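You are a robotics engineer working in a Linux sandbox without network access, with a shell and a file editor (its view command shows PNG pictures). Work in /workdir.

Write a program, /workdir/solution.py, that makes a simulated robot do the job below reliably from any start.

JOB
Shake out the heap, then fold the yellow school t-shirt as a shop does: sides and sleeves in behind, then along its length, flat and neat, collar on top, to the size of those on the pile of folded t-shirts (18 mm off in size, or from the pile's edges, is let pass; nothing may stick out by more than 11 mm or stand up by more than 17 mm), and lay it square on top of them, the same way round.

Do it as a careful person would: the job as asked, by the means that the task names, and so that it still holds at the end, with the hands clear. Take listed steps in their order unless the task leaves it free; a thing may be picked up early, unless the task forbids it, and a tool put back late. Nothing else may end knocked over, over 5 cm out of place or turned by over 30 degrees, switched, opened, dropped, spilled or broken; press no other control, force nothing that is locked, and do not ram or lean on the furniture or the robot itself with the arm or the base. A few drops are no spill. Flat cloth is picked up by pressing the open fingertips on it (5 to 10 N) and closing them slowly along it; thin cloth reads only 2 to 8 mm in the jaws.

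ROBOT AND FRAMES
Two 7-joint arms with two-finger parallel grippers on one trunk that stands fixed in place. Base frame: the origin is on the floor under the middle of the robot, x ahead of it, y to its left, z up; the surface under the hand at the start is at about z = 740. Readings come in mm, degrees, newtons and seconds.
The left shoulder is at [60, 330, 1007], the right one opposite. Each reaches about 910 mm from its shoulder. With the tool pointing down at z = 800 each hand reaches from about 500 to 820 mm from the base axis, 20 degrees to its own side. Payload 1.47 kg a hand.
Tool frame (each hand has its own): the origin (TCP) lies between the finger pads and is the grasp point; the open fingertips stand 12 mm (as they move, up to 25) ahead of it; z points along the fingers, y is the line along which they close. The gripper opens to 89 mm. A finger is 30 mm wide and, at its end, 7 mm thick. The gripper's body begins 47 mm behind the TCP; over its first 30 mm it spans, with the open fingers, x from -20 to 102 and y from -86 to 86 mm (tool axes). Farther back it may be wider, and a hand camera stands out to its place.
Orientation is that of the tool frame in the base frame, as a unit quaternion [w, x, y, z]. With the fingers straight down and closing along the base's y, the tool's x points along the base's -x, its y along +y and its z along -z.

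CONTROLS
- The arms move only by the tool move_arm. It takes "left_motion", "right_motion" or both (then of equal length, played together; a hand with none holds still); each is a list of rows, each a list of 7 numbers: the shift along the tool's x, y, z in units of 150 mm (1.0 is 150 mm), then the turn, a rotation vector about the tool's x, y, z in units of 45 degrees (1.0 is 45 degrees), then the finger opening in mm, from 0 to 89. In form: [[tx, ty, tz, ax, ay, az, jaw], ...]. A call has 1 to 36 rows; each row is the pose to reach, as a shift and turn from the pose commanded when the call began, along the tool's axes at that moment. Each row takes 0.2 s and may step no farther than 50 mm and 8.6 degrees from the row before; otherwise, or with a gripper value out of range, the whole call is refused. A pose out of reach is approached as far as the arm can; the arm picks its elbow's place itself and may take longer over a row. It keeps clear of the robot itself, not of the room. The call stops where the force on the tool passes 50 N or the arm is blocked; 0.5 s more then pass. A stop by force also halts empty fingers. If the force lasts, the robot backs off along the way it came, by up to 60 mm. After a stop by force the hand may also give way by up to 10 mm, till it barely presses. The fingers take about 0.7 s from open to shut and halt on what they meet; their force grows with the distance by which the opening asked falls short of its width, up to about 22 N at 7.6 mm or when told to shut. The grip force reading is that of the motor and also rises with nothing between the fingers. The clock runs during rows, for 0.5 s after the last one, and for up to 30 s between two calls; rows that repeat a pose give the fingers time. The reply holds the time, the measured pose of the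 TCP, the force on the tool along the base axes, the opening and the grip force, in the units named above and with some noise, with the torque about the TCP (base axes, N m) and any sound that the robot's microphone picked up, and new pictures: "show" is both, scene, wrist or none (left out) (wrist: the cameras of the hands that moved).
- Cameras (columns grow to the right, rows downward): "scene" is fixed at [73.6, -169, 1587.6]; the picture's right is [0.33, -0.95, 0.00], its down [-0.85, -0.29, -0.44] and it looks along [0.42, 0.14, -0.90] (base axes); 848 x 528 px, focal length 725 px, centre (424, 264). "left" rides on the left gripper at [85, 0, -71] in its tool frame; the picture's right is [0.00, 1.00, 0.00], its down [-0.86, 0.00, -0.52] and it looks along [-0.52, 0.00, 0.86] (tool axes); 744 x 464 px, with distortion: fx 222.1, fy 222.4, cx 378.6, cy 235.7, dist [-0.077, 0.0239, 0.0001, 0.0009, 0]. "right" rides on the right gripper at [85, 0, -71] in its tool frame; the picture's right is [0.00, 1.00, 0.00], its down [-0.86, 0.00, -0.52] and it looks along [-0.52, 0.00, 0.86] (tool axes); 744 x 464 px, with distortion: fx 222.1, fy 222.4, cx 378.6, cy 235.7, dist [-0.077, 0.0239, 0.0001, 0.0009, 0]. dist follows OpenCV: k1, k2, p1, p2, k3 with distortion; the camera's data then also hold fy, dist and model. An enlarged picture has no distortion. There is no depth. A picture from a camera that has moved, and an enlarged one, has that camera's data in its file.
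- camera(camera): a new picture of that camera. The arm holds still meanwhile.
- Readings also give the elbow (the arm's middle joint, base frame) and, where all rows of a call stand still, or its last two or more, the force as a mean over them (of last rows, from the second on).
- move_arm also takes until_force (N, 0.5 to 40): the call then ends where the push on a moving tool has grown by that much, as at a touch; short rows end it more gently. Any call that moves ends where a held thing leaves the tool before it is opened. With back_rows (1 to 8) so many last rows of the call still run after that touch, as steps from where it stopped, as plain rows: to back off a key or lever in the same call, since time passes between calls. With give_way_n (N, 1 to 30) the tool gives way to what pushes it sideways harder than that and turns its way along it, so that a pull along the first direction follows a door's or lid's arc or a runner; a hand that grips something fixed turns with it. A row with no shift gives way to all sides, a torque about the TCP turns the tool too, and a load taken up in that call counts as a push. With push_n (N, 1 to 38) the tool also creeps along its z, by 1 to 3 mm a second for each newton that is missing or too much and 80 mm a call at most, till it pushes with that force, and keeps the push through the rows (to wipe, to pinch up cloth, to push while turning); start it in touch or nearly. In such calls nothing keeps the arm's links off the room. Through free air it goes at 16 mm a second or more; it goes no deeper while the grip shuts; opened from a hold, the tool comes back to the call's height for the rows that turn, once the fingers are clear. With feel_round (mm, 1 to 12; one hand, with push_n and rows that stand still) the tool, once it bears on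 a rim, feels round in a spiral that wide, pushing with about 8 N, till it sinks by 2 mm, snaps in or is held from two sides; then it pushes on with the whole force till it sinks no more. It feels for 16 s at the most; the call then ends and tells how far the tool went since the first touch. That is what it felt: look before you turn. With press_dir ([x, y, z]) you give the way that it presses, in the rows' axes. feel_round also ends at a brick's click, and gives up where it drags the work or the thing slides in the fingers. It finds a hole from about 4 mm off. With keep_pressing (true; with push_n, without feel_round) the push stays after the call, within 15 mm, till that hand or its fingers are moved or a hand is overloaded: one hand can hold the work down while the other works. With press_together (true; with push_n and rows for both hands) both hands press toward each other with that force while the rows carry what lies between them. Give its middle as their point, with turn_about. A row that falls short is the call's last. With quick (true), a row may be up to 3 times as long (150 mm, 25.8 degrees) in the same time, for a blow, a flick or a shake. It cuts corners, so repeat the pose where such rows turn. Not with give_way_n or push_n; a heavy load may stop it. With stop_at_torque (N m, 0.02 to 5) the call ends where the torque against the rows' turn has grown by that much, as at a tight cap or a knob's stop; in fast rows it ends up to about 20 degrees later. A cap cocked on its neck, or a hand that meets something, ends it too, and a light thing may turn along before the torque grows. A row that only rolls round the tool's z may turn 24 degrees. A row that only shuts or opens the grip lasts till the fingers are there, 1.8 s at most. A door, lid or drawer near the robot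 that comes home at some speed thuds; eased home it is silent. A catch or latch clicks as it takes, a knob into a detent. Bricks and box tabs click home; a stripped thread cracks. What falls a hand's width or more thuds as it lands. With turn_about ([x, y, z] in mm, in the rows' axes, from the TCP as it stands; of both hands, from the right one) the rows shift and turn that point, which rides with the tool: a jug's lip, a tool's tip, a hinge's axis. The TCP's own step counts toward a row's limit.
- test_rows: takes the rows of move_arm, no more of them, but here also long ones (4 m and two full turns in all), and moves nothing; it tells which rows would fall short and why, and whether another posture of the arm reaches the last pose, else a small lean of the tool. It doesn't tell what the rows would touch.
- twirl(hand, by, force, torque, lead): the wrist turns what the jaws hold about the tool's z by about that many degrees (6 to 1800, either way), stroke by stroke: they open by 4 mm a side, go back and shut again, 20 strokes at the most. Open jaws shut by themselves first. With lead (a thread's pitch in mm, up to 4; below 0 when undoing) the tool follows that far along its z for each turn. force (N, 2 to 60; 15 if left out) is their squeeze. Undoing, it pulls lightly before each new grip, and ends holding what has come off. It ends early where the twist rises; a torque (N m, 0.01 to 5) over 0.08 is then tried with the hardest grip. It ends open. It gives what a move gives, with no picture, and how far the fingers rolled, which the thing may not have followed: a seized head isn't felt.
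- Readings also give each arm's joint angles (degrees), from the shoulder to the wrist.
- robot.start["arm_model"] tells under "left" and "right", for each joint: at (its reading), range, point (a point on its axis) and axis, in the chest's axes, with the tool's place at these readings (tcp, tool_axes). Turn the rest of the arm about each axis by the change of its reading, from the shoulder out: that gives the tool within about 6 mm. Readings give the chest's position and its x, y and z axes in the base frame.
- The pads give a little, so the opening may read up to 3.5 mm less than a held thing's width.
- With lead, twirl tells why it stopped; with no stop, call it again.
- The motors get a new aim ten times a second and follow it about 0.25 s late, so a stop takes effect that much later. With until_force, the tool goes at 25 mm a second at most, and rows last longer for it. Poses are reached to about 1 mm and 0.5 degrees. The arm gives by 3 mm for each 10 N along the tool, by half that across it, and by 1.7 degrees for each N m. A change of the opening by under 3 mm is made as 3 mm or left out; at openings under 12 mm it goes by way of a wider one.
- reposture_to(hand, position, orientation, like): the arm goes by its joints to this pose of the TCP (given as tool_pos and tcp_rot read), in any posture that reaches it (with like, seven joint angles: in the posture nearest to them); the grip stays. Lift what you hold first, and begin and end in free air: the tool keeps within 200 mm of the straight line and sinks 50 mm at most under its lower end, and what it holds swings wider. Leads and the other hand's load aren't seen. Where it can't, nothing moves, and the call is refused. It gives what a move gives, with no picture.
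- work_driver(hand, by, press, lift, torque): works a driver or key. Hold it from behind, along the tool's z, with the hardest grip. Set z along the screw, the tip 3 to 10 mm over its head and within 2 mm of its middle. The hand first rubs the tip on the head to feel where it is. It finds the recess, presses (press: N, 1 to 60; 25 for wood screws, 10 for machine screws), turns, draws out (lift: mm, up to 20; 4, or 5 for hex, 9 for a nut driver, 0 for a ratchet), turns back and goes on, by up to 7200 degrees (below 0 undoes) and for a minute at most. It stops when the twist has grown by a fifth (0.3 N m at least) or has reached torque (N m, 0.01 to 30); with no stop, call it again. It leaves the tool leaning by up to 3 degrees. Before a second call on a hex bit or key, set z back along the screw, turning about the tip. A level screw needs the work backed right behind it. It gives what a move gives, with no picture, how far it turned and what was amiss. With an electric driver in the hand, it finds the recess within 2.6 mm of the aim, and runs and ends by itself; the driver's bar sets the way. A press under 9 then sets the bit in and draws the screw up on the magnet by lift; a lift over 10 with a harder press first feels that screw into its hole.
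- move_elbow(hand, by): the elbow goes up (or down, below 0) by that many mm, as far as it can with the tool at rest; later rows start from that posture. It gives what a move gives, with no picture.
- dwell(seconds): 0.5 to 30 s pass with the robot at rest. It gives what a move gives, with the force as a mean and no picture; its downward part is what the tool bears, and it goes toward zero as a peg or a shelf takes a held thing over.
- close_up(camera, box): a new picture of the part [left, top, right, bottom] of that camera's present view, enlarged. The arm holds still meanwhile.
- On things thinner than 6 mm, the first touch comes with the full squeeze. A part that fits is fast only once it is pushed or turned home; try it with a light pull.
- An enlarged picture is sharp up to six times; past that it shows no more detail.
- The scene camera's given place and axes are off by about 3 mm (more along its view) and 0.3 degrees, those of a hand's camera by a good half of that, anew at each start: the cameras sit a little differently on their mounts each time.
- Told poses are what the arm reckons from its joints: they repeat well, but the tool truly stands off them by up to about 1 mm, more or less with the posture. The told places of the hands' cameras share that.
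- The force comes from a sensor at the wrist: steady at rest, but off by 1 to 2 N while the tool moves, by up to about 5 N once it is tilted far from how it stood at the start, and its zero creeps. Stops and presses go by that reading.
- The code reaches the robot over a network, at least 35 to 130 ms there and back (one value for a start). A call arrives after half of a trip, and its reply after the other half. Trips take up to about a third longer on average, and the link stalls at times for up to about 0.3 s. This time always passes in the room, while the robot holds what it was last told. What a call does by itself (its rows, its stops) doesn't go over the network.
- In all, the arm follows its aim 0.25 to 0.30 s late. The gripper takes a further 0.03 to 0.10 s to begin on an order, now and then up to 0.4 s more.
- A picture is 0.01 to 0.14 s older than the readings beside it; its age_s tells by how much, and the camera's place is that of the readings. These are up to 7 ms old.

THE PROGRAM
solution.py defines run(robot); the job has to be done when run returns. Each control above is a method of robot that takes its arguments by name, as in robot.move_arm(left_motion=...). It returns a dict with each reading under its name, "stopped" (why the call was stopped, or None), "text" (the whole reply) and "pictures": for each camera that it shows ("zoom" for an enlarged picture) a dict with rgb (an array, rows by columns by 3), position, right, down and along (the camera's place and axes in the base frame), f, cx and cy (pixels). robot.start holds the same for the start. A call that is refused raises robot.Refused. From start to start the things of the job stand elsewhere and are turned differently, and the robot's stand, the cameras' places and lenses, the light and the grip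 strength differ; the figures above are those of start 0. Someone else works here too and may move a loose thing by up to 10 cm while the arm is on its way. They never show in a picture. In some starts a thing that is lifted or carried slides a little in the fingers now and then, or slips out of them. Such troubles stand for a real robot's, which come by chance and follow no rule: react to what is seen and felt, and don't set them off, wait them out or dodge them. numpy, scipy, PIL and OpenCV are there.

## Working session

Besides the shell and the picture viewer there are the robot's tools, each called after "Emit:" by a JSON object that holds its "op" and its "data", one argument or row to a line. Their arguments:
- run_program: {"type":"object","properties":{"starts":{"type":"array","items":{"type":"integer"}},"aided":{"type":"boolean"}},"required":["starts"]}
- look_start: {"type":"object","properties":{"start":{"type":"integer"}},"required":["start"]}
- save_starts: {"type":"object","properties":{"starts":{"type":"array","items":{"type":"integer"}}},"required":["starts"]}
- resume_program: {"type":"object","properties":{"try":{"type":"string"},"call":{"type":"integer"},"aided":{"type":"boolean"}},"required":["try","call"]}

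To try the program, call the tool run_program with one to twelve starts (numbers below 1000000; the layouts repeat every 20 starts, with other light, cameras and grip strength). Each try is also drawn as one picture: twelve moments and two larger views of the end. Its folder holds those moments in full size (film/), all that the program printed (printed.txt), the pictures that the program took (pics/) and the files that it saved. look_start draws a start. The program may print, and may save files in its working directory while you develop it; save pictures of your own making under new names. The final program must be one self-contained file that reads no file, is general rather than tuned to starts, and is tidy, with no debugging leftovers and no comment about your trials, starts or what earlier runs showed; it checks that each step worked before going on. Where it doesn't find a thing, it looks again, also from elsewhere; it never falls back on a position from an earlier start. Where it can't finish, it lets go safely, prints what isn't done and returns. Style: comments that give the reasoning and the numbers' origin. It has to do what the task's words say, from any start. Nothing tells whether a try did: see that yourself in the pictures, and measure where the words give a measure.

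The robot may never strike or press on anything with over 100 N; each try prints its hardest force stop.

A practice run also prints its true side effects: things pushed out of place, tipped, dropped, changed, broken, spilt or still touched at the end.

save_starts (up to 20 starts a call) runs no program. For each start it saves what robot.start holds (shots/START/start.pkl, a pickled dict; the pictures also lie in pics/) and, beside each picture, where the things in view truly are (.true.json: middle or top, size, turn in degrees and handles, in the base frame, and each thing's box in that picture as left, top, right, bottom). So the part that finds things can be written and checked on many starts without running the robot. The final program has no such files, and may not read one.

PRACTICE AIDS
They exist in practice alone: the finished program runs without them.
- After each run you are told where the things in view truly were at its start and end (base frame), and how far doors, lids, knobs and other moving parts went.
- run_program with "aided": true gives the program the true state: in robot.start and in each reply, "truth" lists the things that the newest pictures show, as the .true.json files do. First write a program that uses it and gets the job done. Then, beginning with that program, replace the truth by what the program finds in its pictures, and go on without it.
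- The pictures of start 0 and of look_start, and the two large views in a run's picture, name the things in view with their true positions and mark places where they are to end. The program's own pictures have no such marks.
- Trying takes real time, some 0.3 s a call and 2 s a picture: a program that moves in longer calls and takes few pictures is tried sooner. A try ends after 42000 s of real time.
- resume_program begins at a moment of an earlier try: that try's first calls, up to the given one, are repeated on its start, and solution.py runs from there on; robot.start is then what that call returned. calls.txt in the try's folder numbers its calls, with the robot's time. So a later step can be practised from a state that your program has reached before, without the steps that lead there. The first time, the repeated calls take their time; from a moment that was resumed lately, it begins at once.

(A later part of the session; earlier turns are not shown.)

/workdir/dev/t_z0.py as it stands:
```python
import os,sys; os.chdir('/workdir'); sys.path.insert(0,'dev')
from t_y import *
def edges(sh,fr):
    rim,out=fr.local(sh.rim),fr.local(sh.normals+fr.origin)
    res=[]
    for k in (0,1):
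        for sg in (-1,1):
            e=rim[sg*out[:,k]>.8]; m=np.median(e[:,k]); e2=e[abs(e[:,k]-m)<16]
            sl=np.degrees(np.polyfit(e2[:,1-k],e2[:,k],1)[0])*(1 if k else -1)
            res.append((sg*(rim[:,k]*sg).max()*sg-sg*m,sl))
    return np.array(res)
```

```bash
cd /workdir; cat dev/p3_moves.py
```

```text
# --------------------------------------------------------------------- moves

def stand_back(arms, before, poses):
    """Finish the given legs, which let go of the cloth, and come to rest at the poses."""
    try:
        arms.go(*before, leg(poses, QUICK), leg())
    except Setback:
        let_go(arms)
        arms.go(leg(poses, QUICK), leg())
    if not arms.exact:
        arms.reposture()


def survey(arms, before=()):
    """Look at the work area with both hands, or else over the rest of the table."""
    stand_back(arms, before, {hand: view_pose(hand) for hand in HANDS})
    with contextlib.suppress(Setback):
        return Shirt([arms.zoom(hand, [170, 0, 590, 265]) for hand in HANDS])
    for place in ((450, -450), (700, -450), (700, -100), (400, -100)):
        with contextlib.suppress(Setback):
            return Shirt([look_down(arms, place, TABLE, 330)])
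    raise Setback("the shirt is not in sight")


def look_down(arms, xy, z, radius, before=()):
    """Look from above with the right hand."""
    above = pose("right", np.add(xy, [0, 10]), 1100, OUTWARD["right"], 89)
    stand_back(arms, before, {"right": above, "left": view_pose("left", y=450)})
    return arms.zoom_on("right", xy, z, radius)


class Grip:
    """A pinch at an edge. One pad stays at spot, on the cloth; the other starts on
    the table beyond the edge and sweeps the cloth up against it, so that the rest
    lies still. The hand tilts so that the outer finger is the lower one: on an
    upright hand it would pass over the edge, as the inner one rests on the cloth.
    Astride a loose tip, both pads close on spot."""

    def __init__(self, hand, spot, inward, jaw, tilt=6., astride=False, least=ONE_LAYER):
        self.hand, self.spot, self.inward = hand, np.array(spot, float), unit(inward)
        self.jaw, self.tilt, self.astride = jaw, tilt, astride
        self.least = least  # what the shut jaws are to read
        # Aiming 2 mm under the table presses with about 5 N. Close to its shoulder
        # the arm is so stiff that it bounces on the bare table, so there it only grazes.
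        self.height = np.interp(norm(self.spot - SHOULDER[hand][:2]), [420, 520], [-.2, -2])
        self.yaw = None

    def yaws(self):
        """The yaws that close the fingers along inward and that the wrist can take."""
        yaws = heading(self.inward) + 90 + 180 * np.arange(-4, 4)
        return [yaw for yaw in yaws if abs(winding(self.hand, self.spot, yaw)) < 165]

    def pose(self, jaw, up=0.):
        # Wide fingers grow longer as they close, faster than the arm follows.
        up += min(1.2, 24.6 - tip_length(jaw)) if jaw > 40 else 0
        middle = self.spot if self.astride else self.spot - self.inward * jaw / 2
        q = tips_at(self.hand, middle, self.height + up, self.yaw, jaw, self.tilt * self.inward)
        q[2] += (jaw / 2 + 4) * np.sin(np.radians(max(q[4:6] @ self.inward, 0)))
        return q


def pinch_legs(grips, parked):
    """The legs to just over the cloth, those that sweep it up, and those that
    squeeze it, which is done off the table."""
    def all_at(share, up=0.):
        return {g.hand: g.pose(share * g.jaw, up) for g in grips}

    return ([leg(all_at(1, 75) | parked, QUICK), leg(all_at(1, 7))],
            [leg(all_at(1), rows=2), leg(all_at(2 / 3)), leg(all_at(1 / 3, 1))],
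            [leg(all_at(0, 3)), leg(), leg(all_at(0, 8))])


def pinch(arms, grips, before=(), parked=None, then=list):
    """Take the cloth and lift it a little. Where the grips have no yaw yet, they
    get those that keep the arms apart, also in the legs that then() gives."""
    parked = parked or {}

    def cost(yaws):
        for grip, yaw in zip(grips, yaws):
            grip.yaw = yaw
        gap = arms.gap([*before, *itertools.chain(*pinch_legs(grips, parked)), *then()])
        return sum(abs(g.yaw - .9 * OUTWARD[g.hand]) for g in grips) - 10 * min(gap, 40)

    if grips[0].yaw is None:
        cost(min(itertools.product(*[grip.yaws() for grip in grips]), key=cost))
    log('PINCH', TAG[0], [(g.hand, g.spot.round().tolist(), round(g.yaw), g.pose(g.jaw)[4:6].round().tolist()) for g in grips])  #D
    for _ in range(3):
        down, sweep, squeeze = pinch_legs(grips, parked)
        arms.go(*before, *down)
        log('PRESS', TAG[0], [arms.reply[g.hand + '_contact_force'][2] for g in grips])  #D
        arms.go(*sweep, *squeeze, until_force=20)
        if arms.reply["stopped"]:
            log('BOUNCE', TAG[0])  #D
            arms.go(*squeeze)
        log('HELD', TAG[0], [arms.reply[g.hand + '_opening'] for g in grips])  #D
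        grips = [g for g in grips if arms.reply[g.hand + "_opening"] <= g.least]
        if not grips:
            return
        log('EMPTY', TAG[0], [g.hand for g in grips])  #D
        before = [leg({grip.hand: grip.pose(grip.jaw, 8) for grip in grips}, rows=2)]
        for grip in grips:  # press harder and bite deeper
            grip.spot += -14 * left_of(grip.inward) if grip.astride else 6 * grip.inward
            grip.height -= .4
    arms.check_hold([grip.hand for grip in grips])


def release_legs(arms, onward, height, stroke, rise):
    """Open on the spot, so that nothing is dragged, and then wider with the
    trailing finger in place. The edge that stood between the pads stays
    standing, so that finger then strokes it down, onward and a little higher."""
    def moved(distance, up):
        poses = {}
        for hand, direction in onward.items():
            q = arms.aim[hand]
            tips = q[:3] + orientation(q[3], q[4:6])[:, 2] * tip_length(q[6])
            xy = tips[:2] + direction * distance
            poses[hand] = tips_at(hand, xy, height + up, q[3], 34, q[4:6])
        return poses

    return [leg({hand: arms.aim[hand] + [0, 0, 0, 0, 0, 0, 20] for hand in onward}),
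            leg(moved(17, rise / 2)), leg(moved(17 + stroke, rise), rows=2),
            leg(moved(20 + stroke, 70), QUICK)]


def put_down(arms, hands):
    """Bring the cloth to the middle of the table. It comes down on a slope, since
    straight down it would make a ball that offers no corner."""
    span = norm(arms.aim["left"][:2] - arms.aim["right"][:2]) if len(hands) == 2 else 0

    def at(x, z):
        return {h: arms.at(h, (x, WORK_Y + SIDE[h] * min(span / 2, 170)), z, OUTWARD[h])
                for h in hands}

    aside = {h: view_pose(h, y=WORK_Y + 400 * SIDE[h]) for h in HANDS if h not in hands}
    arms.go(leg(aside | {hand: arms.at(hand) for hand in hands}, 90),
            leg(at(640, max(1050, *(arms.aim[hand][2] for hand in hands))), 90),
            leg(at(380, TABLE + 70)))


def let_go(arms):
    """After a setback: open the hands and rise. Cloth that is held aloft or by
    the table's left edge could fall off the table, so it is put down first."""
    holding = [hand for hand in HANDS if arms.holds(hand)]
    if any(arms.aim[h][2] > TABLE + 140 or arms.aim[h][1] > TABLE_HIGH[1] - 80 for h in holding):
        try:
            put_down(arms, holding)
        except Setback as why:
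            print("While putting the shirt down:", why)
    try:
        arms.go(leg({hand: np.r_[arms.aim[hand][:6], 50] for hand in HANDS}, rows=2),
                leg({h: np.r_[q[:2], max(q[2], 950), q[3:6], 50] for h, q in arms.aim.items()}))
        # Open hands that pull on each other have the cloth hooked on their fingers.
        if all(abs(arms.reply[hand + "_contact_force"][1]) > 5 for hand in HANDS):
            slack = abreast(arms, 480, 1000, 110, jaw=20)
            arms.go(leg(slack), *shake(slack, 3))
    except Setback as why:
        print("While letting go:", why)


def shake(poses, times):
    low = {hand: q - [0, 0, 120, 0, 0, 0, 0] for hand, q in poses.items()}
    return [leg(low, QUICK), leg(poses, QUICK), leg()] * times


def abreast(arms, x, z, half_span, yaws=OUTWARD, jaw=0):
    y = max(WORK_Y, half_span - 240)  # the pile lies beyond y = -270
    return {h: arms.at(h, (x, y + SIDE[h] * half_span), z, yaws[h], jaw) for h in HANDS}


def pull_taut(arms, x, z, half_span, yaws=OUTWARD):
    """Part the hands, to half_span at most, till they pull with 3 N. That is far
    from what draws the cloth out of the fingers. Returns the half span reached."""
    arms.check_hold(HANDS)
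    arms.go(leg(abreast(arms, x, z, half_span, yaws), 6), until_force=3)
    arms.check_hold(HANDS)
    log('stretched to', norm(arms.aim["left"][:2] - arms.aim["right"][:2]), 'of', 2 * half_span)  #D
    return norm(arms.aim["left"][:2] - arms.aim["right"][:2]) / 2


# ---------------------------------------------------------- opening the shirt

def tip_grip(hand, tip, inward):
    return Grip(hand, tip + 18 * inward, left_of(inward), 56, tilt=0, astride=True)


def shake_out(arms, tip, inward):
    """Hung from one corner, the shirt has the opposite corner lowest. Dragged
    down onto the table it shows that corner as a tail. Held by both, it unfolds."""
    tag('tip')  #D
    pinch(arms, [tip_grip("left", tip, inward)], parked={"right": view_pose("right", y=-480)})
    high = {"left": arms.at("left", (440, -80), TABLE + 640, 250)}  # its diagonal is 600
    held = np.array([420., 490.])
    arms.go(leg({"left": arms.at("left", z=1000)}, 100), leg(high, 120), *shake(high, 2), leg(),
            leg({"left": arms.at("left", (440, -170), TABLE + 510, 250)}, 90),
            leg({"left": arms.at("left", held, TABLE + 90, 270),
                 "right": view_pose("right", 430, -150)}, 80))
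    arms.check_hold(["left"])
    tag('tail')  #D
    shirt = Shirt([arms.zoom("right", [150, 0, 610, 285])])
    lying = shirt.cells[:, 1] < 320  # farther on, the cloth rises to the left hand
    if area(lying) < 2000:  # less than a pinch needs
        raise Setback("the shirt hangs in a bunch")
    grip = tip_grip("right", *shirt.tip(norm(shirt.cells - held) * lying))
    pinch(arms, [grip])
    half = min(norm(grip.spot - held) / 2, 290)
    arms.go(leg(abreast(arms, 480, 1150, half), 100))
    half = pull_taut(arms, 480, 1150, min(half + 130, 330)) - 5
    arms.go(*shake(abreast(arms, 480, 1150, half - 7), 2), leg(abreast(arms, 740, 1100, half), 90),
            leg(abreast(arms, 340, TABLE + 45, half), 70),
            leg(abreast(arms, 340, TABLE + 45, half, jaw=60)))
    return [leg({hand: arms.at(hand, z=880) for hand in HANDS}, QUICK)]


def hang_and_lay(arms, grips, length, away, full_span=0.):
    """Lift the shirt by two places of one end, shake it and lay it out along x,
    its other end first. length is what hangs below the fingers, and full_span
    how far apart the two places are when nothing is gathered between them."""
    half = norm(grips[0].spot - grips[1].spot) / 2 + 4
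    middle = (grips[0].spot + grips[1].spot) / 2
    # The shirt is to lie from x = 245, which keeps the hands off the trunk, to 735.
    begin, onward = (205, 1) if away else (785, -1)
    low, drop, high = TABLE + tip_length(0) + 7, length + 20, TABLE + length + 70

    def yaws():
        """The pinches are turned so that the line between them lies along y."""
        turn = wrap(90 - heading(grips[0].spot - grips[1].spot))
        return {grip.hand: grip.yaw + turn for grip in grips}

    def at(x, z):
        return abreast(arms, x, z, half, yaws())

    def lifting():
        return [leg({g.hand: pose(g.hand, g.spot + .3 * ([470, WORK_Y] - middle), 930, g.yaw, 0)
                     for g in grips}, 80), leg(at(470, high), 100)]

    def laying():
        # The hands come down in a slight bow. Straight down the slope would crumple
        # the tail; a fuller bow would make it slide on and leave a pleat.
        down = [leg(at(begin + onward * (length + 20) * (done + .6 * done * (1 - done)),
                       low + drop * (1 - done)), QUICK) for done in np.linspace(.1, 1, 10)]
        return [*shake(at(470, high), 2), leg(at(begin, low + drop), 90), leg(), *down,
                leg(at(begin + onward * (length + 50), low), 15)]  # 30 mm pull it taut

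    pinch(arms, grips, then=lambda: lifting() + laying())
    legs = lifting()
    if half < full_span / 2 - 6:
        arms.go(*legs)
        legs, half = [], pull_taut(arms, 470, high, full_span / 2, yaws()) - 2
    arms.go(*legs, *laying())
    arms.check_hold(HANDS)
    legs = release_legs(arms, {hand: np.array([onward, 0.]) for hand in HANDS}, 7, 22, 1)
    # A finger may be inside the hem; it comes out only if the hands give slack.
    clear = {hand: q + [0, -14 * SIDE[hand], 0, 0, 0, 0, 0] for hand, q in legs[-1][0].items()}
    return [*legs[:-1], leg(clear, QUICK),
            leg({hand: pose(hand, q[:2] - [0, 10 * SIDE[hand]], q[2] + 90, q[3], q[6])
                 for hand, q in clear.items()}, QUICK)]


def left_first(spots):
    return zip(HANDS, sorted(spots, key=lambda spot: -spot[1]))


def in_reach(grips):
    """Whether both hands can take their grips, side by side and off the trunk."""
    return (abs(unit(grips[0].spot - grips[1].spot)[1]) > .35
            and all(norm(g.spot - SHOULDER[g.hand][:2]) < 760 and g.spot[0] > 250 for g in grips))


def shoulder_grips(shirt, fit):
    spots = [shirt.rim_near(fit.place((64, 190 * k)), fit.turned((-.89, .45 * k))) + 26 * fit.axis
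             for k in (1, -1)]
    return [Grip(hand, spot, fit.axis, 44) for hand, spot in left_first(spots)]


def hem_grips(shirt, hem):
    """Near the side seams, where a pinch takes front and back alike. After a
    deeper bite the hem would stay turned back when the shirt is turned over."""
    spots = [shirt.rim_near(hem.place((0, k * (hem.width / 2 - 23))), hem.axis) - 24 * hem.axis
             for k in (1, -1)]
    return [Grip(hand, spot, -hem.axis, 36) for hand, spot in left_first(spots)]


def outward_of(fit, hand):
    """The direction from the shirt's middle line to that hand's side."""
    return left_of(fit.axis) * np.sign(fit.axis[0]) * SIDE[hand]


def edge_at(shirt, fit, hand, down):
    """How far the cloth reaches out on that hand's side, so far below the collar."""
    cells = shirt.cells[abs(fit.local(shirt.cells)[:, 0] - down) < 12]
    if not len(cells):
        raise Setback("the shirt is not where it was")
    return ((cells - fit.origin) @ outward_of(fit, hand)).max()


def lies_ready(shirt, fits, slack):
    """Whether the shirt lies flat on its face, along x in the middle of the work
    area. A sleeve's end may be turned under, as it ends up inside anyway."""
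    fit = fits["body"]
    aside = fit.local(shirt.cells)[:, 1]
    if 1 - fit.shown > .15 * slack or 1 - fits["top"].shown > .25 * slack:
        return False
    log('FLAT length', length_of(shirt, fit), 'span', aside.min(), aside.max(), 'outside', fit.outside, 'mid', fit.place((LENGTH / 2, 0)))  #D
    return (min(aside.max(), -aside.min()) > 195 and fit.outside < 5000 * slack
            and abs(length_of(shirt, fit) - LENGTH + 2) < 14 * slack and abs(fit.axis[0]) > .97
            and norm(fit.place((LENGTH / 2, 0)) - [490, WORK_Y]) < 45 and not shirt.face_up(fit))


def length_of(shirt, fit):
    cells = fit.local(shirt.cells)
< truncated lines 313-326 >
...pose(grip.jaw)}, 4), until_force=5)
    grip.height += arms.position("right")[2] - grip.pose(grip.jaw)[2] - 1
    log('FELT', grip.height)  #D
    arms.go(leg({"right": grip.pose(grip.jaw, 200)}, QUICK))
    arms.reposture(["right"])
    pinch(arms, [grip])
    arms.go(leg({"right": arms.at("right", z=1200)}, 100))
    let_go(arms)


def open_up(arms, pile):
    """Take the best hold that the cloth offers, till it lies ready to be folded.
    Hung from its hem and laid down on its other face, the shirt falls smooth and
    its sleeves fall outward. Hung from its shoulders it shows the whole hem."""
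    legs, history, deadline = [], [], arms.clock + OPENING_TIME
    for moves_left in reversed(range(20)):
        tag('look')  #D
        shirt = survey(arms, legs)
        fits, hem = fit_parts(shirt), find_hem(shirt)
        log('FIT', {k: (round(float(f.shown), 2), round(wrap(f.angle))) for k, f in fits.items()}, hem and (round(hem.width), round(hem.bow), round(hem.angle)), history)  #D
        # A shirt that has been laid out often is as flat as it will get.
        if lies_ready(shirt, fits, slack=np.clip((history.count("hem") - 1) / 2, 1, 2)):
            return shirt, fits["body"]
        if arms.clock > deadline or not moves_left:
            break
        top = fits["top"]
        by_top = (top.shown > .75 and history[-1:] != ["top"]
                  and in_reach(shoulder_grips(shirt, top)))
        by_hem = hem and history[-5:] != ["hem"] * 5 and in_reach(hem_grips(shirt, hem))
        # A pinch on a side that lies folded in would keep it so.
        whole_hem = hem and (hem.width > 318 or fits["body"].shown > .8)
        legs = []
        try:
            if norm(shirt.centre - SHOULDER["left"][:2]) > 680:
                fetch(arms, shirt.centre)
            elif by_hem and (whole_hem or not by_top and history[-1:] == ["shake"]):
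                history.append("hem")
                tag('hem')  #D
                legs = hang_and_lay(arms, hem_grips(shirt, hem), LENGTH - 22, hem.axis[0] < 0, 314)
            elif by_top:
                history.append("top")
                tag('shoulders')  #D
                legs = hang_and_lay(arms, shoulder_grips(shirt, top), LENGTH - 90, top.axis[0] < 0)
            else:
                history.append("shake")
                legs = shake_out(arms, *loose_tip(shirt, pile, hem, top, history.count("shake")))
        except Setback as why:
            print("Opening the shirt:", why)
            log('SETBACK', why)  #D
            let_go(arms)
    raise Setback("the shirt would not lie flat")


def loose_tip(shirt, pile, hem, top, attempt):
    """A corner to hang the shirt from. What sticks out of a heap is mostly a
    sleeve. A tangle that has been laid down by two corners loosens from a third,
    on its far side. Of a hem, the end is taken that is not folded in."""
    offsets = shirt.cells - shirt.centre
    if hem:
        end = min(hem.line[[0, -1]], key=lambda end: norm(abs(top.local(end)) - HALF[-2]))
        scores = -norm(shirt.cells - end - 40 * unit(unit(end - hem.origin) + hem.axis))
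    elif attempt == 1:
        scores = norm(offsets)
    else:
        scores = offsets @ way((0, -25, 25)[(attempt - 2) % 3])
    free = (~pile.covers(shirt.cells, 45) & (norm(shirt.cells - SHOULDER["left"][:2]) < 790)
            & (shirt.cells[:, 0] > 245) & (shirt.cells[:, 1] < TABLE_HIGH[1] - 20))
    return shirt.tip(np.where(free, scores, -1e6))


# ------------------------------------------------------------------- folding

def mirrored(grip, crease):
    return grip.spot + 2 * ((crease - grip.spot) @ grip.inward) * grip.inward


def arcs(grips, goals, heights, rows, bow):
    """Half ellipses, bow times as high as long. Half circles would drag the rest."""
    legs = []
    for angle in np.linspace(0, np.pi, rows + 1)[1:]:
        done, poses = (1 - np.cos(angle)) / 2, {}
        for grip, goal, height in zip(grips, goals, heights):
            span = goal - grip.spot
            up = 12 + (height - 12) * done + bow * (span @ grip.inward) * np.sin(angle)
            poses[grip.hand] = tips_at(grip.hand, grip.spot + done * span, up, grip.yaw, 0)
        legs.append(leg(poses, QUICK))
    return legs


def fold_over(arms, grips, goals, height, stroke, rise, rows, before=(), bow=.42):
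    """Carry each grip over in an arc and lay it down at its goal."""
    hands = [grip.hand for grip in grips]
    parked = {h: view_pose(h, y=WORK_Y + 370 * SIDE[h]) for h in HANDS if h not in hands}
    heights = [height] * len(grips)
    pinch(arms, grips, before, parked, lambda: arcs(grips, goals, heights, rows, bow))
    arms.go(*arcs(grips, goals, heights, rows, bow))
    for h in hands: arms.zoom(h, (250, 130, 510, 330))  #D
    arms.check_hold(hands)
    return release_legs(arms, {grip.hand: grip.inward for grip in grips}, height, stroke, rise)


def side_grip(shirt, fit, hand, part):
    """At the hem's corner, or in the middle of the sleeve's end, on that hand's side."""
    out = outward_of(fit, hand)
    if part == "hem":
        down, bite = length_of(shirt, fit) - 34, 25
    else:
        cells = shirt.cells[fit.local(shirt.cells)[:, 0] < 260]
        reach = (cells - fit.origin) @ out
        # The sleeve is what lies beyond the body, whose half width is 177. The middle
        # of its end is 22 mm nearer to the hem than the middle of its area.
        sleeve = cells[reach > min(185, reach.max() - 20)]
        down, bite = fit.local(sleeve.mean(0))[0] + 22, 29
    spot = fit.place((down, 0)) + (edge_at(shirt, fit, hand, down) - bite) * out
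    return Grip(hand, spot, -out, bite + 16)


def fold_sides(arms, shirt, fit, width):
    """The hem's corners go first: they set the crease that the sleeves follow.
    That draws the sleeves 40 mm toward the hem, so each goes to the mirror image
    of where it lay before; else the side would be slack and bulge."""
    # A rolled side stands 2 mm beyond its crease at the hem, and 12 at the armpit.
    creases = {"hem": width / 2 - 2, "sleeve": width / 2 - 12}
    goals = {(hand, part): mirrored(side_grip(shirt, fit, hand, part),
                                    fit.origin + crease * outward_of(fit, hand))
             for hand in HANDS for part, crease in creases.items()}
    for part, down, height, rows in (("hem", 430, 11, 5), ("sleeve", 160, 15, 7)):
        crease = creases[part]
        for attempt in range(4):
            hands = [hand for hand in HANDS if edge_at(shirt, fit, hand, down) > width / 2 + 22]
            if not hands:
                break
            if attempt == 3:
                raise Setback("a side would not stay folded")
            legs = []
            for hand in hands:
                tag(part + 'fold')  #D
                grip = side_grip(shirt, fit, hand, part)
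                goal = goals.pop((hand, part), mirrored(grip, fit.origin - crease * grip.inward))
                log('GOAL', fit.local(grip.spot), fit.local(goal))  #D
                try:
                    legs = fold_over(arms, [grip], [goal], height, 22, 3, rows, legs)
                except Setback as why:
                    print("Folding a side:", why)
                    log('SETBACK', why)  #D
                    let_go(arms)
                    legs = []
            tag(part + 's')  #D
            shirt = survey(arms, legs)
    strip = Box(shirt, fit.angle)
    log('WIDTHS', [(round(edge_at(shirt, fit, 'left', d)), round(edge_at(shirt, fit, 'right', d))) for d in range(50, 451, 50)])  #D
    if abs(strip.size[1] - width) > 30 or abs(strip.size[0] - LENGTH) > 50:
        raise Setback("the sides are not folded to size")
    return shirt, strip


def fold_length(arms, shirt, strip):
    """Bring the collar end over, which turns the front up and the flaps inside."""
    cells = strip.local(shirt.cells)
    hem = strip.size[0] / 2
    collar = np.percentile(cells[abs(cells[:, 1]) < 75, 0], .15)
    # The collar's tips aim past the hem: the fold's roll takes up 8 mm, and towing
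    # 6 more, or 12 where the bundle need not turn round. The strip is 8 mm shorter
    # than the flat shirt; a curled collar looks shorter still, but lands unrolled.
    overlap = 20 if strip.axis[0] > 0 else 14
    crease = strip.place((hem - (LENGTH - 8 - overlap) / 2, 0))
    # The pinches are at the shoulders' ends; the two hands need 132 mm between them.
    shoulders = cells[abs(cells[:, 0] - collar - 55) < 15, 1]
    spots = [strip.place((cells[abs(cells[:, 1] - aside) < 4, 0].min() + 24, aside))
             for aside in (min(shoulders.min() + 17, -66), max(shoulders.max() - 17, 66))]
    grips = [Grip(hand, spot, strip.axis, 42, tilt=8) for hand, spot in left_first(spots)]
    tag('length')  #D
    # The arc is low: if this half stood upright, the sleeves would swing out of it.
    legs = fold_over(arms, grips, [mirrored(grip, crease) for grip in grips], 21, 22, 7, 8, bow=.15)
    tag('folded')  #D
    return look_at_bundle(arms, Frame(strip.place((hem / 2, 0)), strip.angle), 0, legs)


def look_at_bundle(arms, guess, floor, before=()):
    """The bundle's rounded edges show at half its thickness of some 22 mm."""
    level = TABLE + floor + 11
    shirt = Shirt([look_down(arms, guess.origin, level, 260, before)], level)
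    return shirt, Box(shirt, guess.angle)


# -------------------------------------------------------------------- towing

# Pulled by a corner, the bundle trails as if on a wheel this far behind the grip.
WHEELBASE = 95.
BITE = 42.  # from the corner; so deep, the pinch takes all the layers
NEAR_RIGHT = np.array([-1., -1.])  # the corner of the fold that leads to the pile


def tow_path(start, goal, pile):
    """Places and turns of a grip that tows from one frame (grip's place, direction
    from the bundle's middle to it) to another. Towed head-on over the pile's
    corner, the bundle is squeezed and shoves the pile. So it comes in square to
    the pile's left edge, about 50 degrees off its last heading, and then swings
    round. Up to that bend the wheel runs on the cubic curve that steers least."""
    t, best = np.linspace(0, 1, 50)[:, None], None
    first, last = start.place((-WHEELBASE, 0)), goal.place((-WHEELBASE, 0))
    pulls = (40, 80, 140, 220, 320, 460, 620, 800)
    for swing, out, into in itertools.product((50, 42, 34, 26), pulls, pulls):
        # In steps of 10 mm: a bend of 160 mm radius, and last 50 mm straight.
        bend = goal.angle + np.r_[np.arange(swing - 1.8, 0, -3.6), np.zeros(5)]
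        tail = np.cumsum(10 * way(bend).T, axis=0)
        knee, a, b = last - tail[-1], out * start.axis, into * way(goal.angle + swing)
        curve = (first + (3 * t ** 2 - 2 * t ** 3) * (knee - first)
                 + (t ** 3 - 2 * t ** 2 + t) * a + (t ** 3 - t ** 2) * b)
        slope = (6 * (t - t ** 2) * (knee - first)
                 + (3 * t ** 2 - 4 * t + 1) * a + (3 * t ** 2 - 2 * t) * b)
        wheel = np.vstack([curve, knee + tail])
        angles = np.unwrap(np.r_[np.degrees(np.arctan2(*slope.T[::-1])), bend], period=360)
        places = wheel + WHEELBASE * way(angles).T
        run = np.r_[0, np.cumsum(norm(np.diff(places, axis=0)))]
        steer = np.degrees(np.arctan2(WHEELBASE * abs(np.radians(np.diff(angles))),
                                      norm(np.diff(wheel, axis=0)))).max()
        entry = angles[np.argmax(pile.covers(places))] - angles[-1]
        stretch = max(0, norm(places - SHOULDER["right"][:2]).max() - 715)
        cost = run[-1] / 12 + max(0, steer - 38) ** 2 / 25 + abs(entry - 50) + stretch / 2
        if best is None or cost < best[0]:
            best = cost, run, places, angles
            info = swing, out, into, 'steer', round(steer), 'stretch', round(stretch), 'entry', round(entry), 'run', round(run[-1])  #D
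    _, run, places, angles = best
    log('TOW', *info)  #D
    steps = np.linspace(0, run[-1], int(run[-1] / 26) + 2)[1:]
    return (np.stack([np.interp(steps, run, c) for c in places.T], 1),
            np.interp(steps, run, angles) - angles[0])


def plan_tow(bundle, spot, pile):
    own = bundle.local(spot)
    log('own', own)  #D
    # The stiff fold is lifted more than the side, which moves the wheel 7 degrees off
    # the diagonal, toward the collar; 10 degrees where the bundle has to turn round.
    trail = heading(own) - (7.3 if bundle.axis[0] > 0 else 10)
    # The pinch draws the corner out, so the bundle follows some 15 mm late.
    return tow_path(Frame(spot, bundle.angle + trail),
                    Frame(pile.place(own + [-14, -9]), pile.angle + trail), pile)


def tow(arms, shirt, bundle, pile):
    out = unit(bundle.turned(NEAR_RIGHT))
    aside = abs((shirt.rim - bundle.corner(NEAR_RIGHT)) @ left_of(out))
    corner = shirt.rim[np.argmax(shirt.rim @ out - .3 * aside)]
    grip = Grip("right", corner - (BITE - 5) * out, -out, 52, tilt=8, least=4.8)
    places, turns = plan_tow(bundle, grip.spot, pile)
    grip.yaw = min(grip.yaws(), key=lambda yaw: max(abs(winding("right", xy, yaw + turn))
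                                                    for xy, turn in zip(places, turns)))
    tag('tow')  #D
    arms.aim["right"] = grip.pose(grip.jaw, 170)
    arms.reposture(["right"])
    pinch(arms, [grip])
    places, turns = plan_tow(bundle, grip.spot, pile)  # a second pinch bites deeper
    # Low over the table, up to twice the pile's height before its edge, and down
    # again over the last 230 mm.
    away = norm(np.maximum(abs(pile.local(places)) - pile.size / 2 - 6, 0))
    to_go = 26. * np.arange(len(places))[::-1]
    heights = np.where(np.cumsum(away == 0) > 0,
                       np.interp(to_go, [0, 60, 230], [pile.HEIGHT + 12, pile.HEIGHT + 21, 80]),
                       np.interp(away, [50, 130], [80, 16]))
    arms.go(*[leg({"right": tips_at("right", xy, up, grip.yaw + turn, 0)}, QUICK)
              for xy, up, turn in zip(places, heights, turns)])
    peek(arms, 'right', 'arrived', (150, 60, 610, 400))  #D
    arms.check_hold(["right"])
    onward = {"right": unit(pile.turned(NEAR_RIGHT))}
    return release_legs(arms, onward, pile.HEIGHT + 14, BITE - 6, 7)


# A pat flattens only what is near the pads. These go round the rolled sides and
# the collar, and then over the sleeves in the middle.
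PATS = np.array([(-75, -79), (0, -79), (75, -79), (85, -48), (95, 0), (85, 48),
                 (75, 79), (0, 79), (-75, 79), (-75, 0), (0, 30), (0, -30)])


def pat_down(pile, spots):
    """Legs that press the cloth at these spots of the pile. The eight layers are
    left 9 mm, which takes about 4 N; more does not make them flatter."""
    legs = []
    for spot in spots:
        over, on = ({"right": tips_at("right", pile.place(spot), pile.HEIGHT + up,
                                      pile.angle + OUTWARD["right"], 32)} for up in (48, 9))
        legs += [leg(over, QUICK), leg(on, rows=2), leg(), leg(over, QUICK)]
    return legs + [leg({"right": legs[-1][0]["right"] + [0, 0, 60, 0, 0, 0, 0]}, QUICK)]
```

```bash
cd /workdir; cat dev/p4_job.py
```

```text
# ------------------------------------------------------------------- the job

# The job's own limits: off in size or from the pile's edges, sticking out, standing up.
OFF_LIMIT, STICK_LIMIT, STAND_LIMIT = 18., 11., 17.
# In seconds. A shake takes 30, a lay 14, and folding and stacking 90.
OPENING_TIME = 260.
LAST_ROUND = 440.
# numpy raises the last two where a measure is taken of cloth that is not there.
TROUBLE = (Setback, ValueError, IndexError)


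def find_pile(arms, near=None):
    """Look over the table's right part, and once more from right above the pile."""
    places = [(450, -470), (680, -470), (450, -250), (450, -620)]
    for place in ([] if near is None else [near]) + places:
        with contextlib.suppress(*TROUBLE):
            for _ in range(3):
                tag('pile')  #D
                pile = Pile(look_down(arms, place, Pile.LEVEL, 300))
                if pile.whole and norm(pile.origin - place) < 130:
                    return pile
                place = pile.origin
    raise Setback("the pile was not found")


def check_bundle(shirt, bundle, pile, drawn_back=0):
    """drawn_back is how far the collar is yet to be drawn back by towing."""
    if abs(bundle.outline - pile.outline).max() > OFF_LIMIT:
        raise Setback("the folded shirt measures {:.0f} by {:.0f} mm".format(*bundle.outline))
    bulge = (bundle.beyond - [[0, 0], [drawn_back, 0]]).max()
    if bulge > STICK_LIMIT:
        raise Setback(f"a part of the folded shirt sticks out by {bulge:.1f} mm")
    if not shirt.face_up(Frame(bundle.place((bundle.size[0] / 2, 0)), bundle.angle + 180)):
        raise Setback("the collar is not on top")


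def flatten(arms, pile, legs):
    """Pat the stacked shirt, and once more where it is still near the limit."""
    spots = PATS
    for _ in range(2):
        tag('placed')  #D
        shirt, bundle = look_at_bundle(arms, pile, pile.HEIGHT, legs + pat_down(pile, spots))
        # From 130 mm aside, a millimetre of height shifts the grain by almost half of one.
        aside = arms.at("right", arms.aim["right"][:2] + [130, 25])
        arms.go(leg({"right": aside}), leg(rows=2))
        tag('stereo')  #D
        views = [*shirt.pictures, arms.zoom_on("right", pile.origin, shirt.z, 260)]
        place, rise = highest_place(views, bundle, TABLE + pile.HEIGHT)
        if rise < STAND_LIMIT - 3:
            break
        # One pad and then the other comes down on the place; they are 40 mm apart.
        legs, spots = [], (pile.local(place) + [[20, 0], [-20, 0]]).clip(-95, 95)
    return shirt, bundle, rise


def stack(arms, shirt, bundle, pile):
    shirt, bundle, rise = flatten(arms, pile, tow(arms, shirt, bundle, pile))
    pile.follow(shirt.pictures[0])
    rim = pile.local(shirt.rim)
    # Both the middle of each edge and its outermost point count.
    ends = np.array([pile.local(bundle.origin) + k * bundle.size / 2 for k in (-1, 1)])
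    off = abs(abs(np.vstack([ends, rim.min(0), rim.max(0)])) - pile.outline / 2).max()
    log('RESULT off', pile.local(bundle.origin), 'turn', wrap(bundle.angle - pile.angle), 'size', bundle.size, 'bulge', bundle.beyond, 'edges', off, 'rise', rise, 'extent', rim.min(0), rim.max(0), 'pile', pile.outline)  #D
    print("On the pile of {:.0f} by {:.0f} mm: {:.0f} by {:.0f}, off its edges by {:.0f}, sticks "
          "out by {:.0f}, stands up by {:.0f}.".format(*pile.outline, *bundle.outline, off,
                                                      bundle.beyond.max(), rise))
    check_bundle(shirt, bundle, pile)
    if off > OFF_LIMIT:
        raise Setback("the folded shirt does not lie square on the pile")
    if rise > STAND_LIMIT:
        raise Setback("the folded shirt does not lie flat")


def job(arms):
    """A fold that misses a limit is shaken out and done afresh, while time lasts."""
    arms.reposture()
    pile = find_pile(arms)
    for rounds_left in reversed(range(5)):
        try:
            shirt, fit = open_up(arms, pile)
            shirt, strip = fold_sides(arms, shirt, fit, pile.size[1])
            shirt, bundle = fold_length(arms, shirt, strip)
            if rounds_left and arms.clock < LAST_ROUND:  # later, a poor fold is stacked anyway
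                check_bundle(shirt, bundle, pile, drawn_back=8)
            pile = find_pile(arms, pile.origin)
            stack(arms, shirt, bundle, pile)
            return
        except TROUBLE as why:
            if not rounds_left or arms.clock > LAST_ROUND:
                raise
            print("Beginning again:", why)
            log('AGAIN', why)  #D
            let_go(arms)


def run(robot):
    arms = Arms(robot)
    try:
        job(arms)
        print("Done: the shirt lies folded on the pile.")
    except TROUBLE as why:
        print("Not done:", why)
        let_go(arms)
```

```bash
cd /workdir; ls runs | tail -30; cat dev/t_h.py; cat dev/t_g.py; cat dev/t_f.py
```

```text
021_start91
021_start92
021_start93
021_start94
021_start95
022_start72
023_start100
023_start101
023_start102
023_start103
023_start108
023_start113
023_start114
023_start115
023_start116
023_start117
023_start118
023_start119
024_start124
024_start125
024_start126
024_start127
024_start128
024_start129
024_start130
024_start131
024_start132
024_start133
024_start135
024_start136
import os,sys; os.chdir('/workdir'); sys.path.insert(0,'dev')
from t_z0 import *
import pickle
def groups(r_):
    fs=sorted(glob.glob(r_+'/pics/*zoom.png')); P=[json.load(open(f[:-3]+'json')) for f in fs]; ks=[int(os.path.basename(f)[:3]) for f in fs]; G=[]; i=0
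    while i<len(fs):
        if i+1<len(fs) and ks[i+1]==ks[i]+1 and P[i]['position'][1]>200: G.append(fs[i:i+2]); i+=2
        else: G.append(fs[i:i+1]); i+=1
    return G
def one(a):
    n,s,flat,hems,strip,fol=a
    S=[g['Shirt']([pic(f) for f in x]) for x in (flat,hems,strip)]; fit=g['fit_parts'](S[0])['body']; out=dict(n=n,s=s,files=(flat,hems,strip,fol),fit=(fit.origin,fit.angle),sides={})
    for h in g['HANDS']:
        o=g['outward_of'](fit,h); loc=lambda p:np.array([fit.local(p)[0],(p-fit.origin)@o])
        out['sides'][h]=dict(flat=loc(g['side_grip'](S[0],fit,h,'sleeve').spot),hems=loc(g['side_grip'](S[1],fit,h,'sleeve').spot),W=np.array([g['edge_at'](S[2],fit,h,d) for d in range(50,451,50)]),reach=((S[0].cells-fit.origin)@o).max(),reach2=((S[1].cells-fit.origin)@o).max())
    return out
def find(n):
    A=[]
    for r_ in runs(n):
        G=groups(r_); s=r_.split('start')[1]
        for i in range(3,len(G)):
            if len(G[i])==1 and all(len(x)==2 for x in G[i-3:i]) and abs(json.load(open(G[i][0][:-3]+'json'))['along'][2])>.8:
                try:
                    if 40000<g['area'](g['Shirt']([pic(G[i][0])],751).mask)<60000 and g['area'](g['Shirt']([pic(f) for f in G[i-1]]).mask)<115000: A.append((n,s,G[i-3],G[i-2],G[i-1],G[i]))
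                except Exception: pass
    return A
if __name__=='__main__':
    R=Pool(2).map(one,find(23)+find(24)); pickle.dump(R,open('dev/sides.pkl','wb'))
    for r in R:
        for h,d in r['sides'].items(): print(r['n'],r['s'],h[0],'dir %2d'%round(np.cos(np.radians(r['fit'][1]))),'flat',d['flat'].round(),'reach %.0f'%d['reach'],'hems',d['hems'].round(),'reach %.0f'%d['reach2'],'W',d['W'].round().astype(int))
import os,sys; os.chdir('/workdir'); sys.path.insert(0,'dev')
from t_z0 import *
def folds(n):
    """(start, strip pictures, folded picture): a pair of pictures followed by two single ones"""
    out=[]
    for r_ in runs(n):
        fs=sorted(glob.glob(r_+'/pics/*zoom.png')); P=[json.load(open(f[:-3]+'json')) for f in fs]; ks=[int(os.path.basename(f)[:3]) for f in fs]
        for i in range(2,len(fs)):
            if ks[i-1]-ks[i-2]==1 and abs(P[i]['position'][2]-1171)<12 and abs(P[i]['position'][1]+35)<40 and ks[i]-ks[i-1]>4 and i+1<len(fs) and ks[i+1]-ks[i]<=5:
                out.append((r_.split('start')[1],fs[i-2:i],fs[i]))
    return out
if __name__=='__main__':
  ims=[]
  for s,pair,f in folds(24):
    st=g['Shirt']([pic(x) for x in pair]); sh=g['Shirt']([pic(f)],751)
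    strip=g['Box'](st,0 if sh.centre[0]>st.centre[0] else 180); c=strip.local(st.cells); collar=np.percentile(c[abs(c[:,1])<75,0],.15)
    sho=c[abs(c[:,0]-collar-55)<15,1]; spots=[np.array([c[abs(c[:,1]-a)<4,0].min()+24,a]) for a in (min(sho.min()+17,-66),max(sho.max()-17,66))]
    W=[[round(k*(k*c[abs(c[:,0]-collar-d)<8,1]).max()*k) for k in (-1,1)] for d in range(50,451,50)]
    print(s,os.path.basename(f),'dir',round(strip.axis[0]),W)
    sc=1.; P=strip.place(np.moveaxis(np.indices((int(520*sc),int(260*sc))),0,-1)/sc-[260,130])
    im=[g['sample'](p,p['rgb'],744,P).astype('u1') for p in st.pictures]; h=im[0].shape[1]//2
    a,b_=(im[1],im[0]) if strip.axis[0]>0 else (im[0],im[1])
    im=np.ascontiguousarray(np.hstack([a[:,:h],b_[:,h:]])); cv2.putText(im,f'{s}',(2,12),0,.45,(255,255,255))
    for q in spots: cv2.rectangle(im,(int(q[1]+130-15),int(q[0]+260-42)),(int(q[1]+130+15),int(q[0]+260)),(255,0,0),1)
    ims.append(im)
  tile(ims,7)
import os,sys; os.chdir('/workdir'); sys.path.insert(0,'dev')
from t_z0 import *
T={124:(375,-449,-75,367,-454,473,-424),125:(394,-408,-78,374,-411,479,-390),126:(515,-426,-62,516,-433,624,-390),127:(515,-463,-82,505,-467,622,-457),128:(455,-431,-69,437,-435,543,-380),129:(431,-466,-113,420,-461,531,-497),130:(409,-531,-101,396,-534,517,-563),131:(418,-448,-83,400,-443,520,-421),132:(412,-448,-77,402,-456,518,-429),133:(423,-424,-58,397,-434,502,-364),135:(422,-434,-94,409,-435,528,-446),136:(449,-463,-116,447,-461,549,-522)}
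ims=[]
for s,t in T.items():
    f=sorted(glob.glob(f'runs/024_start{s}/pics/*zoom.png'))[-2]; p=pic(f); fr=g['Frame'](t[:2],t[2]+90)
    sh=g['Shirt']([p],792); b=g['Box'](sh,fr.angle); rim=fr.local(sh.rim)
    print(s,os.path.basename(f),'out of true edges: fold,right',-rim.min(0)-[122,107.5],'collar,left',rim.max(0)-[122,107.5],'mid',fr.local(b.origin),'turn %.1f'%g['wrap'](b.angle-fr.angle),'main',b.size,'beyond',b.beyond.ravel(),'true centroid',fr.local(np.array(t[3:5])),'neck',fr.local(np.array(t[5:7])))
    sc=1.65; P=fr.place(-(np.moveaxis(np.indices((int(300*sc),int(280*sc))),0,-1)/sc-[150,140]))
    im=np.ascontiguousarray(g['sample'](p,p['rgb'],792,P).astype('u1')); px=lambda q:(int((140-q[1])*sc),int((150-q[0])*sc))
    cv2.rectangle(im,px([122,107.5]),px([-122,-107.5]),(255,0,0),1); cv2.putText(im,str(s),(2,14),0,.55,(255,255,255)); ims.append(im)
tile(ims,4)
```

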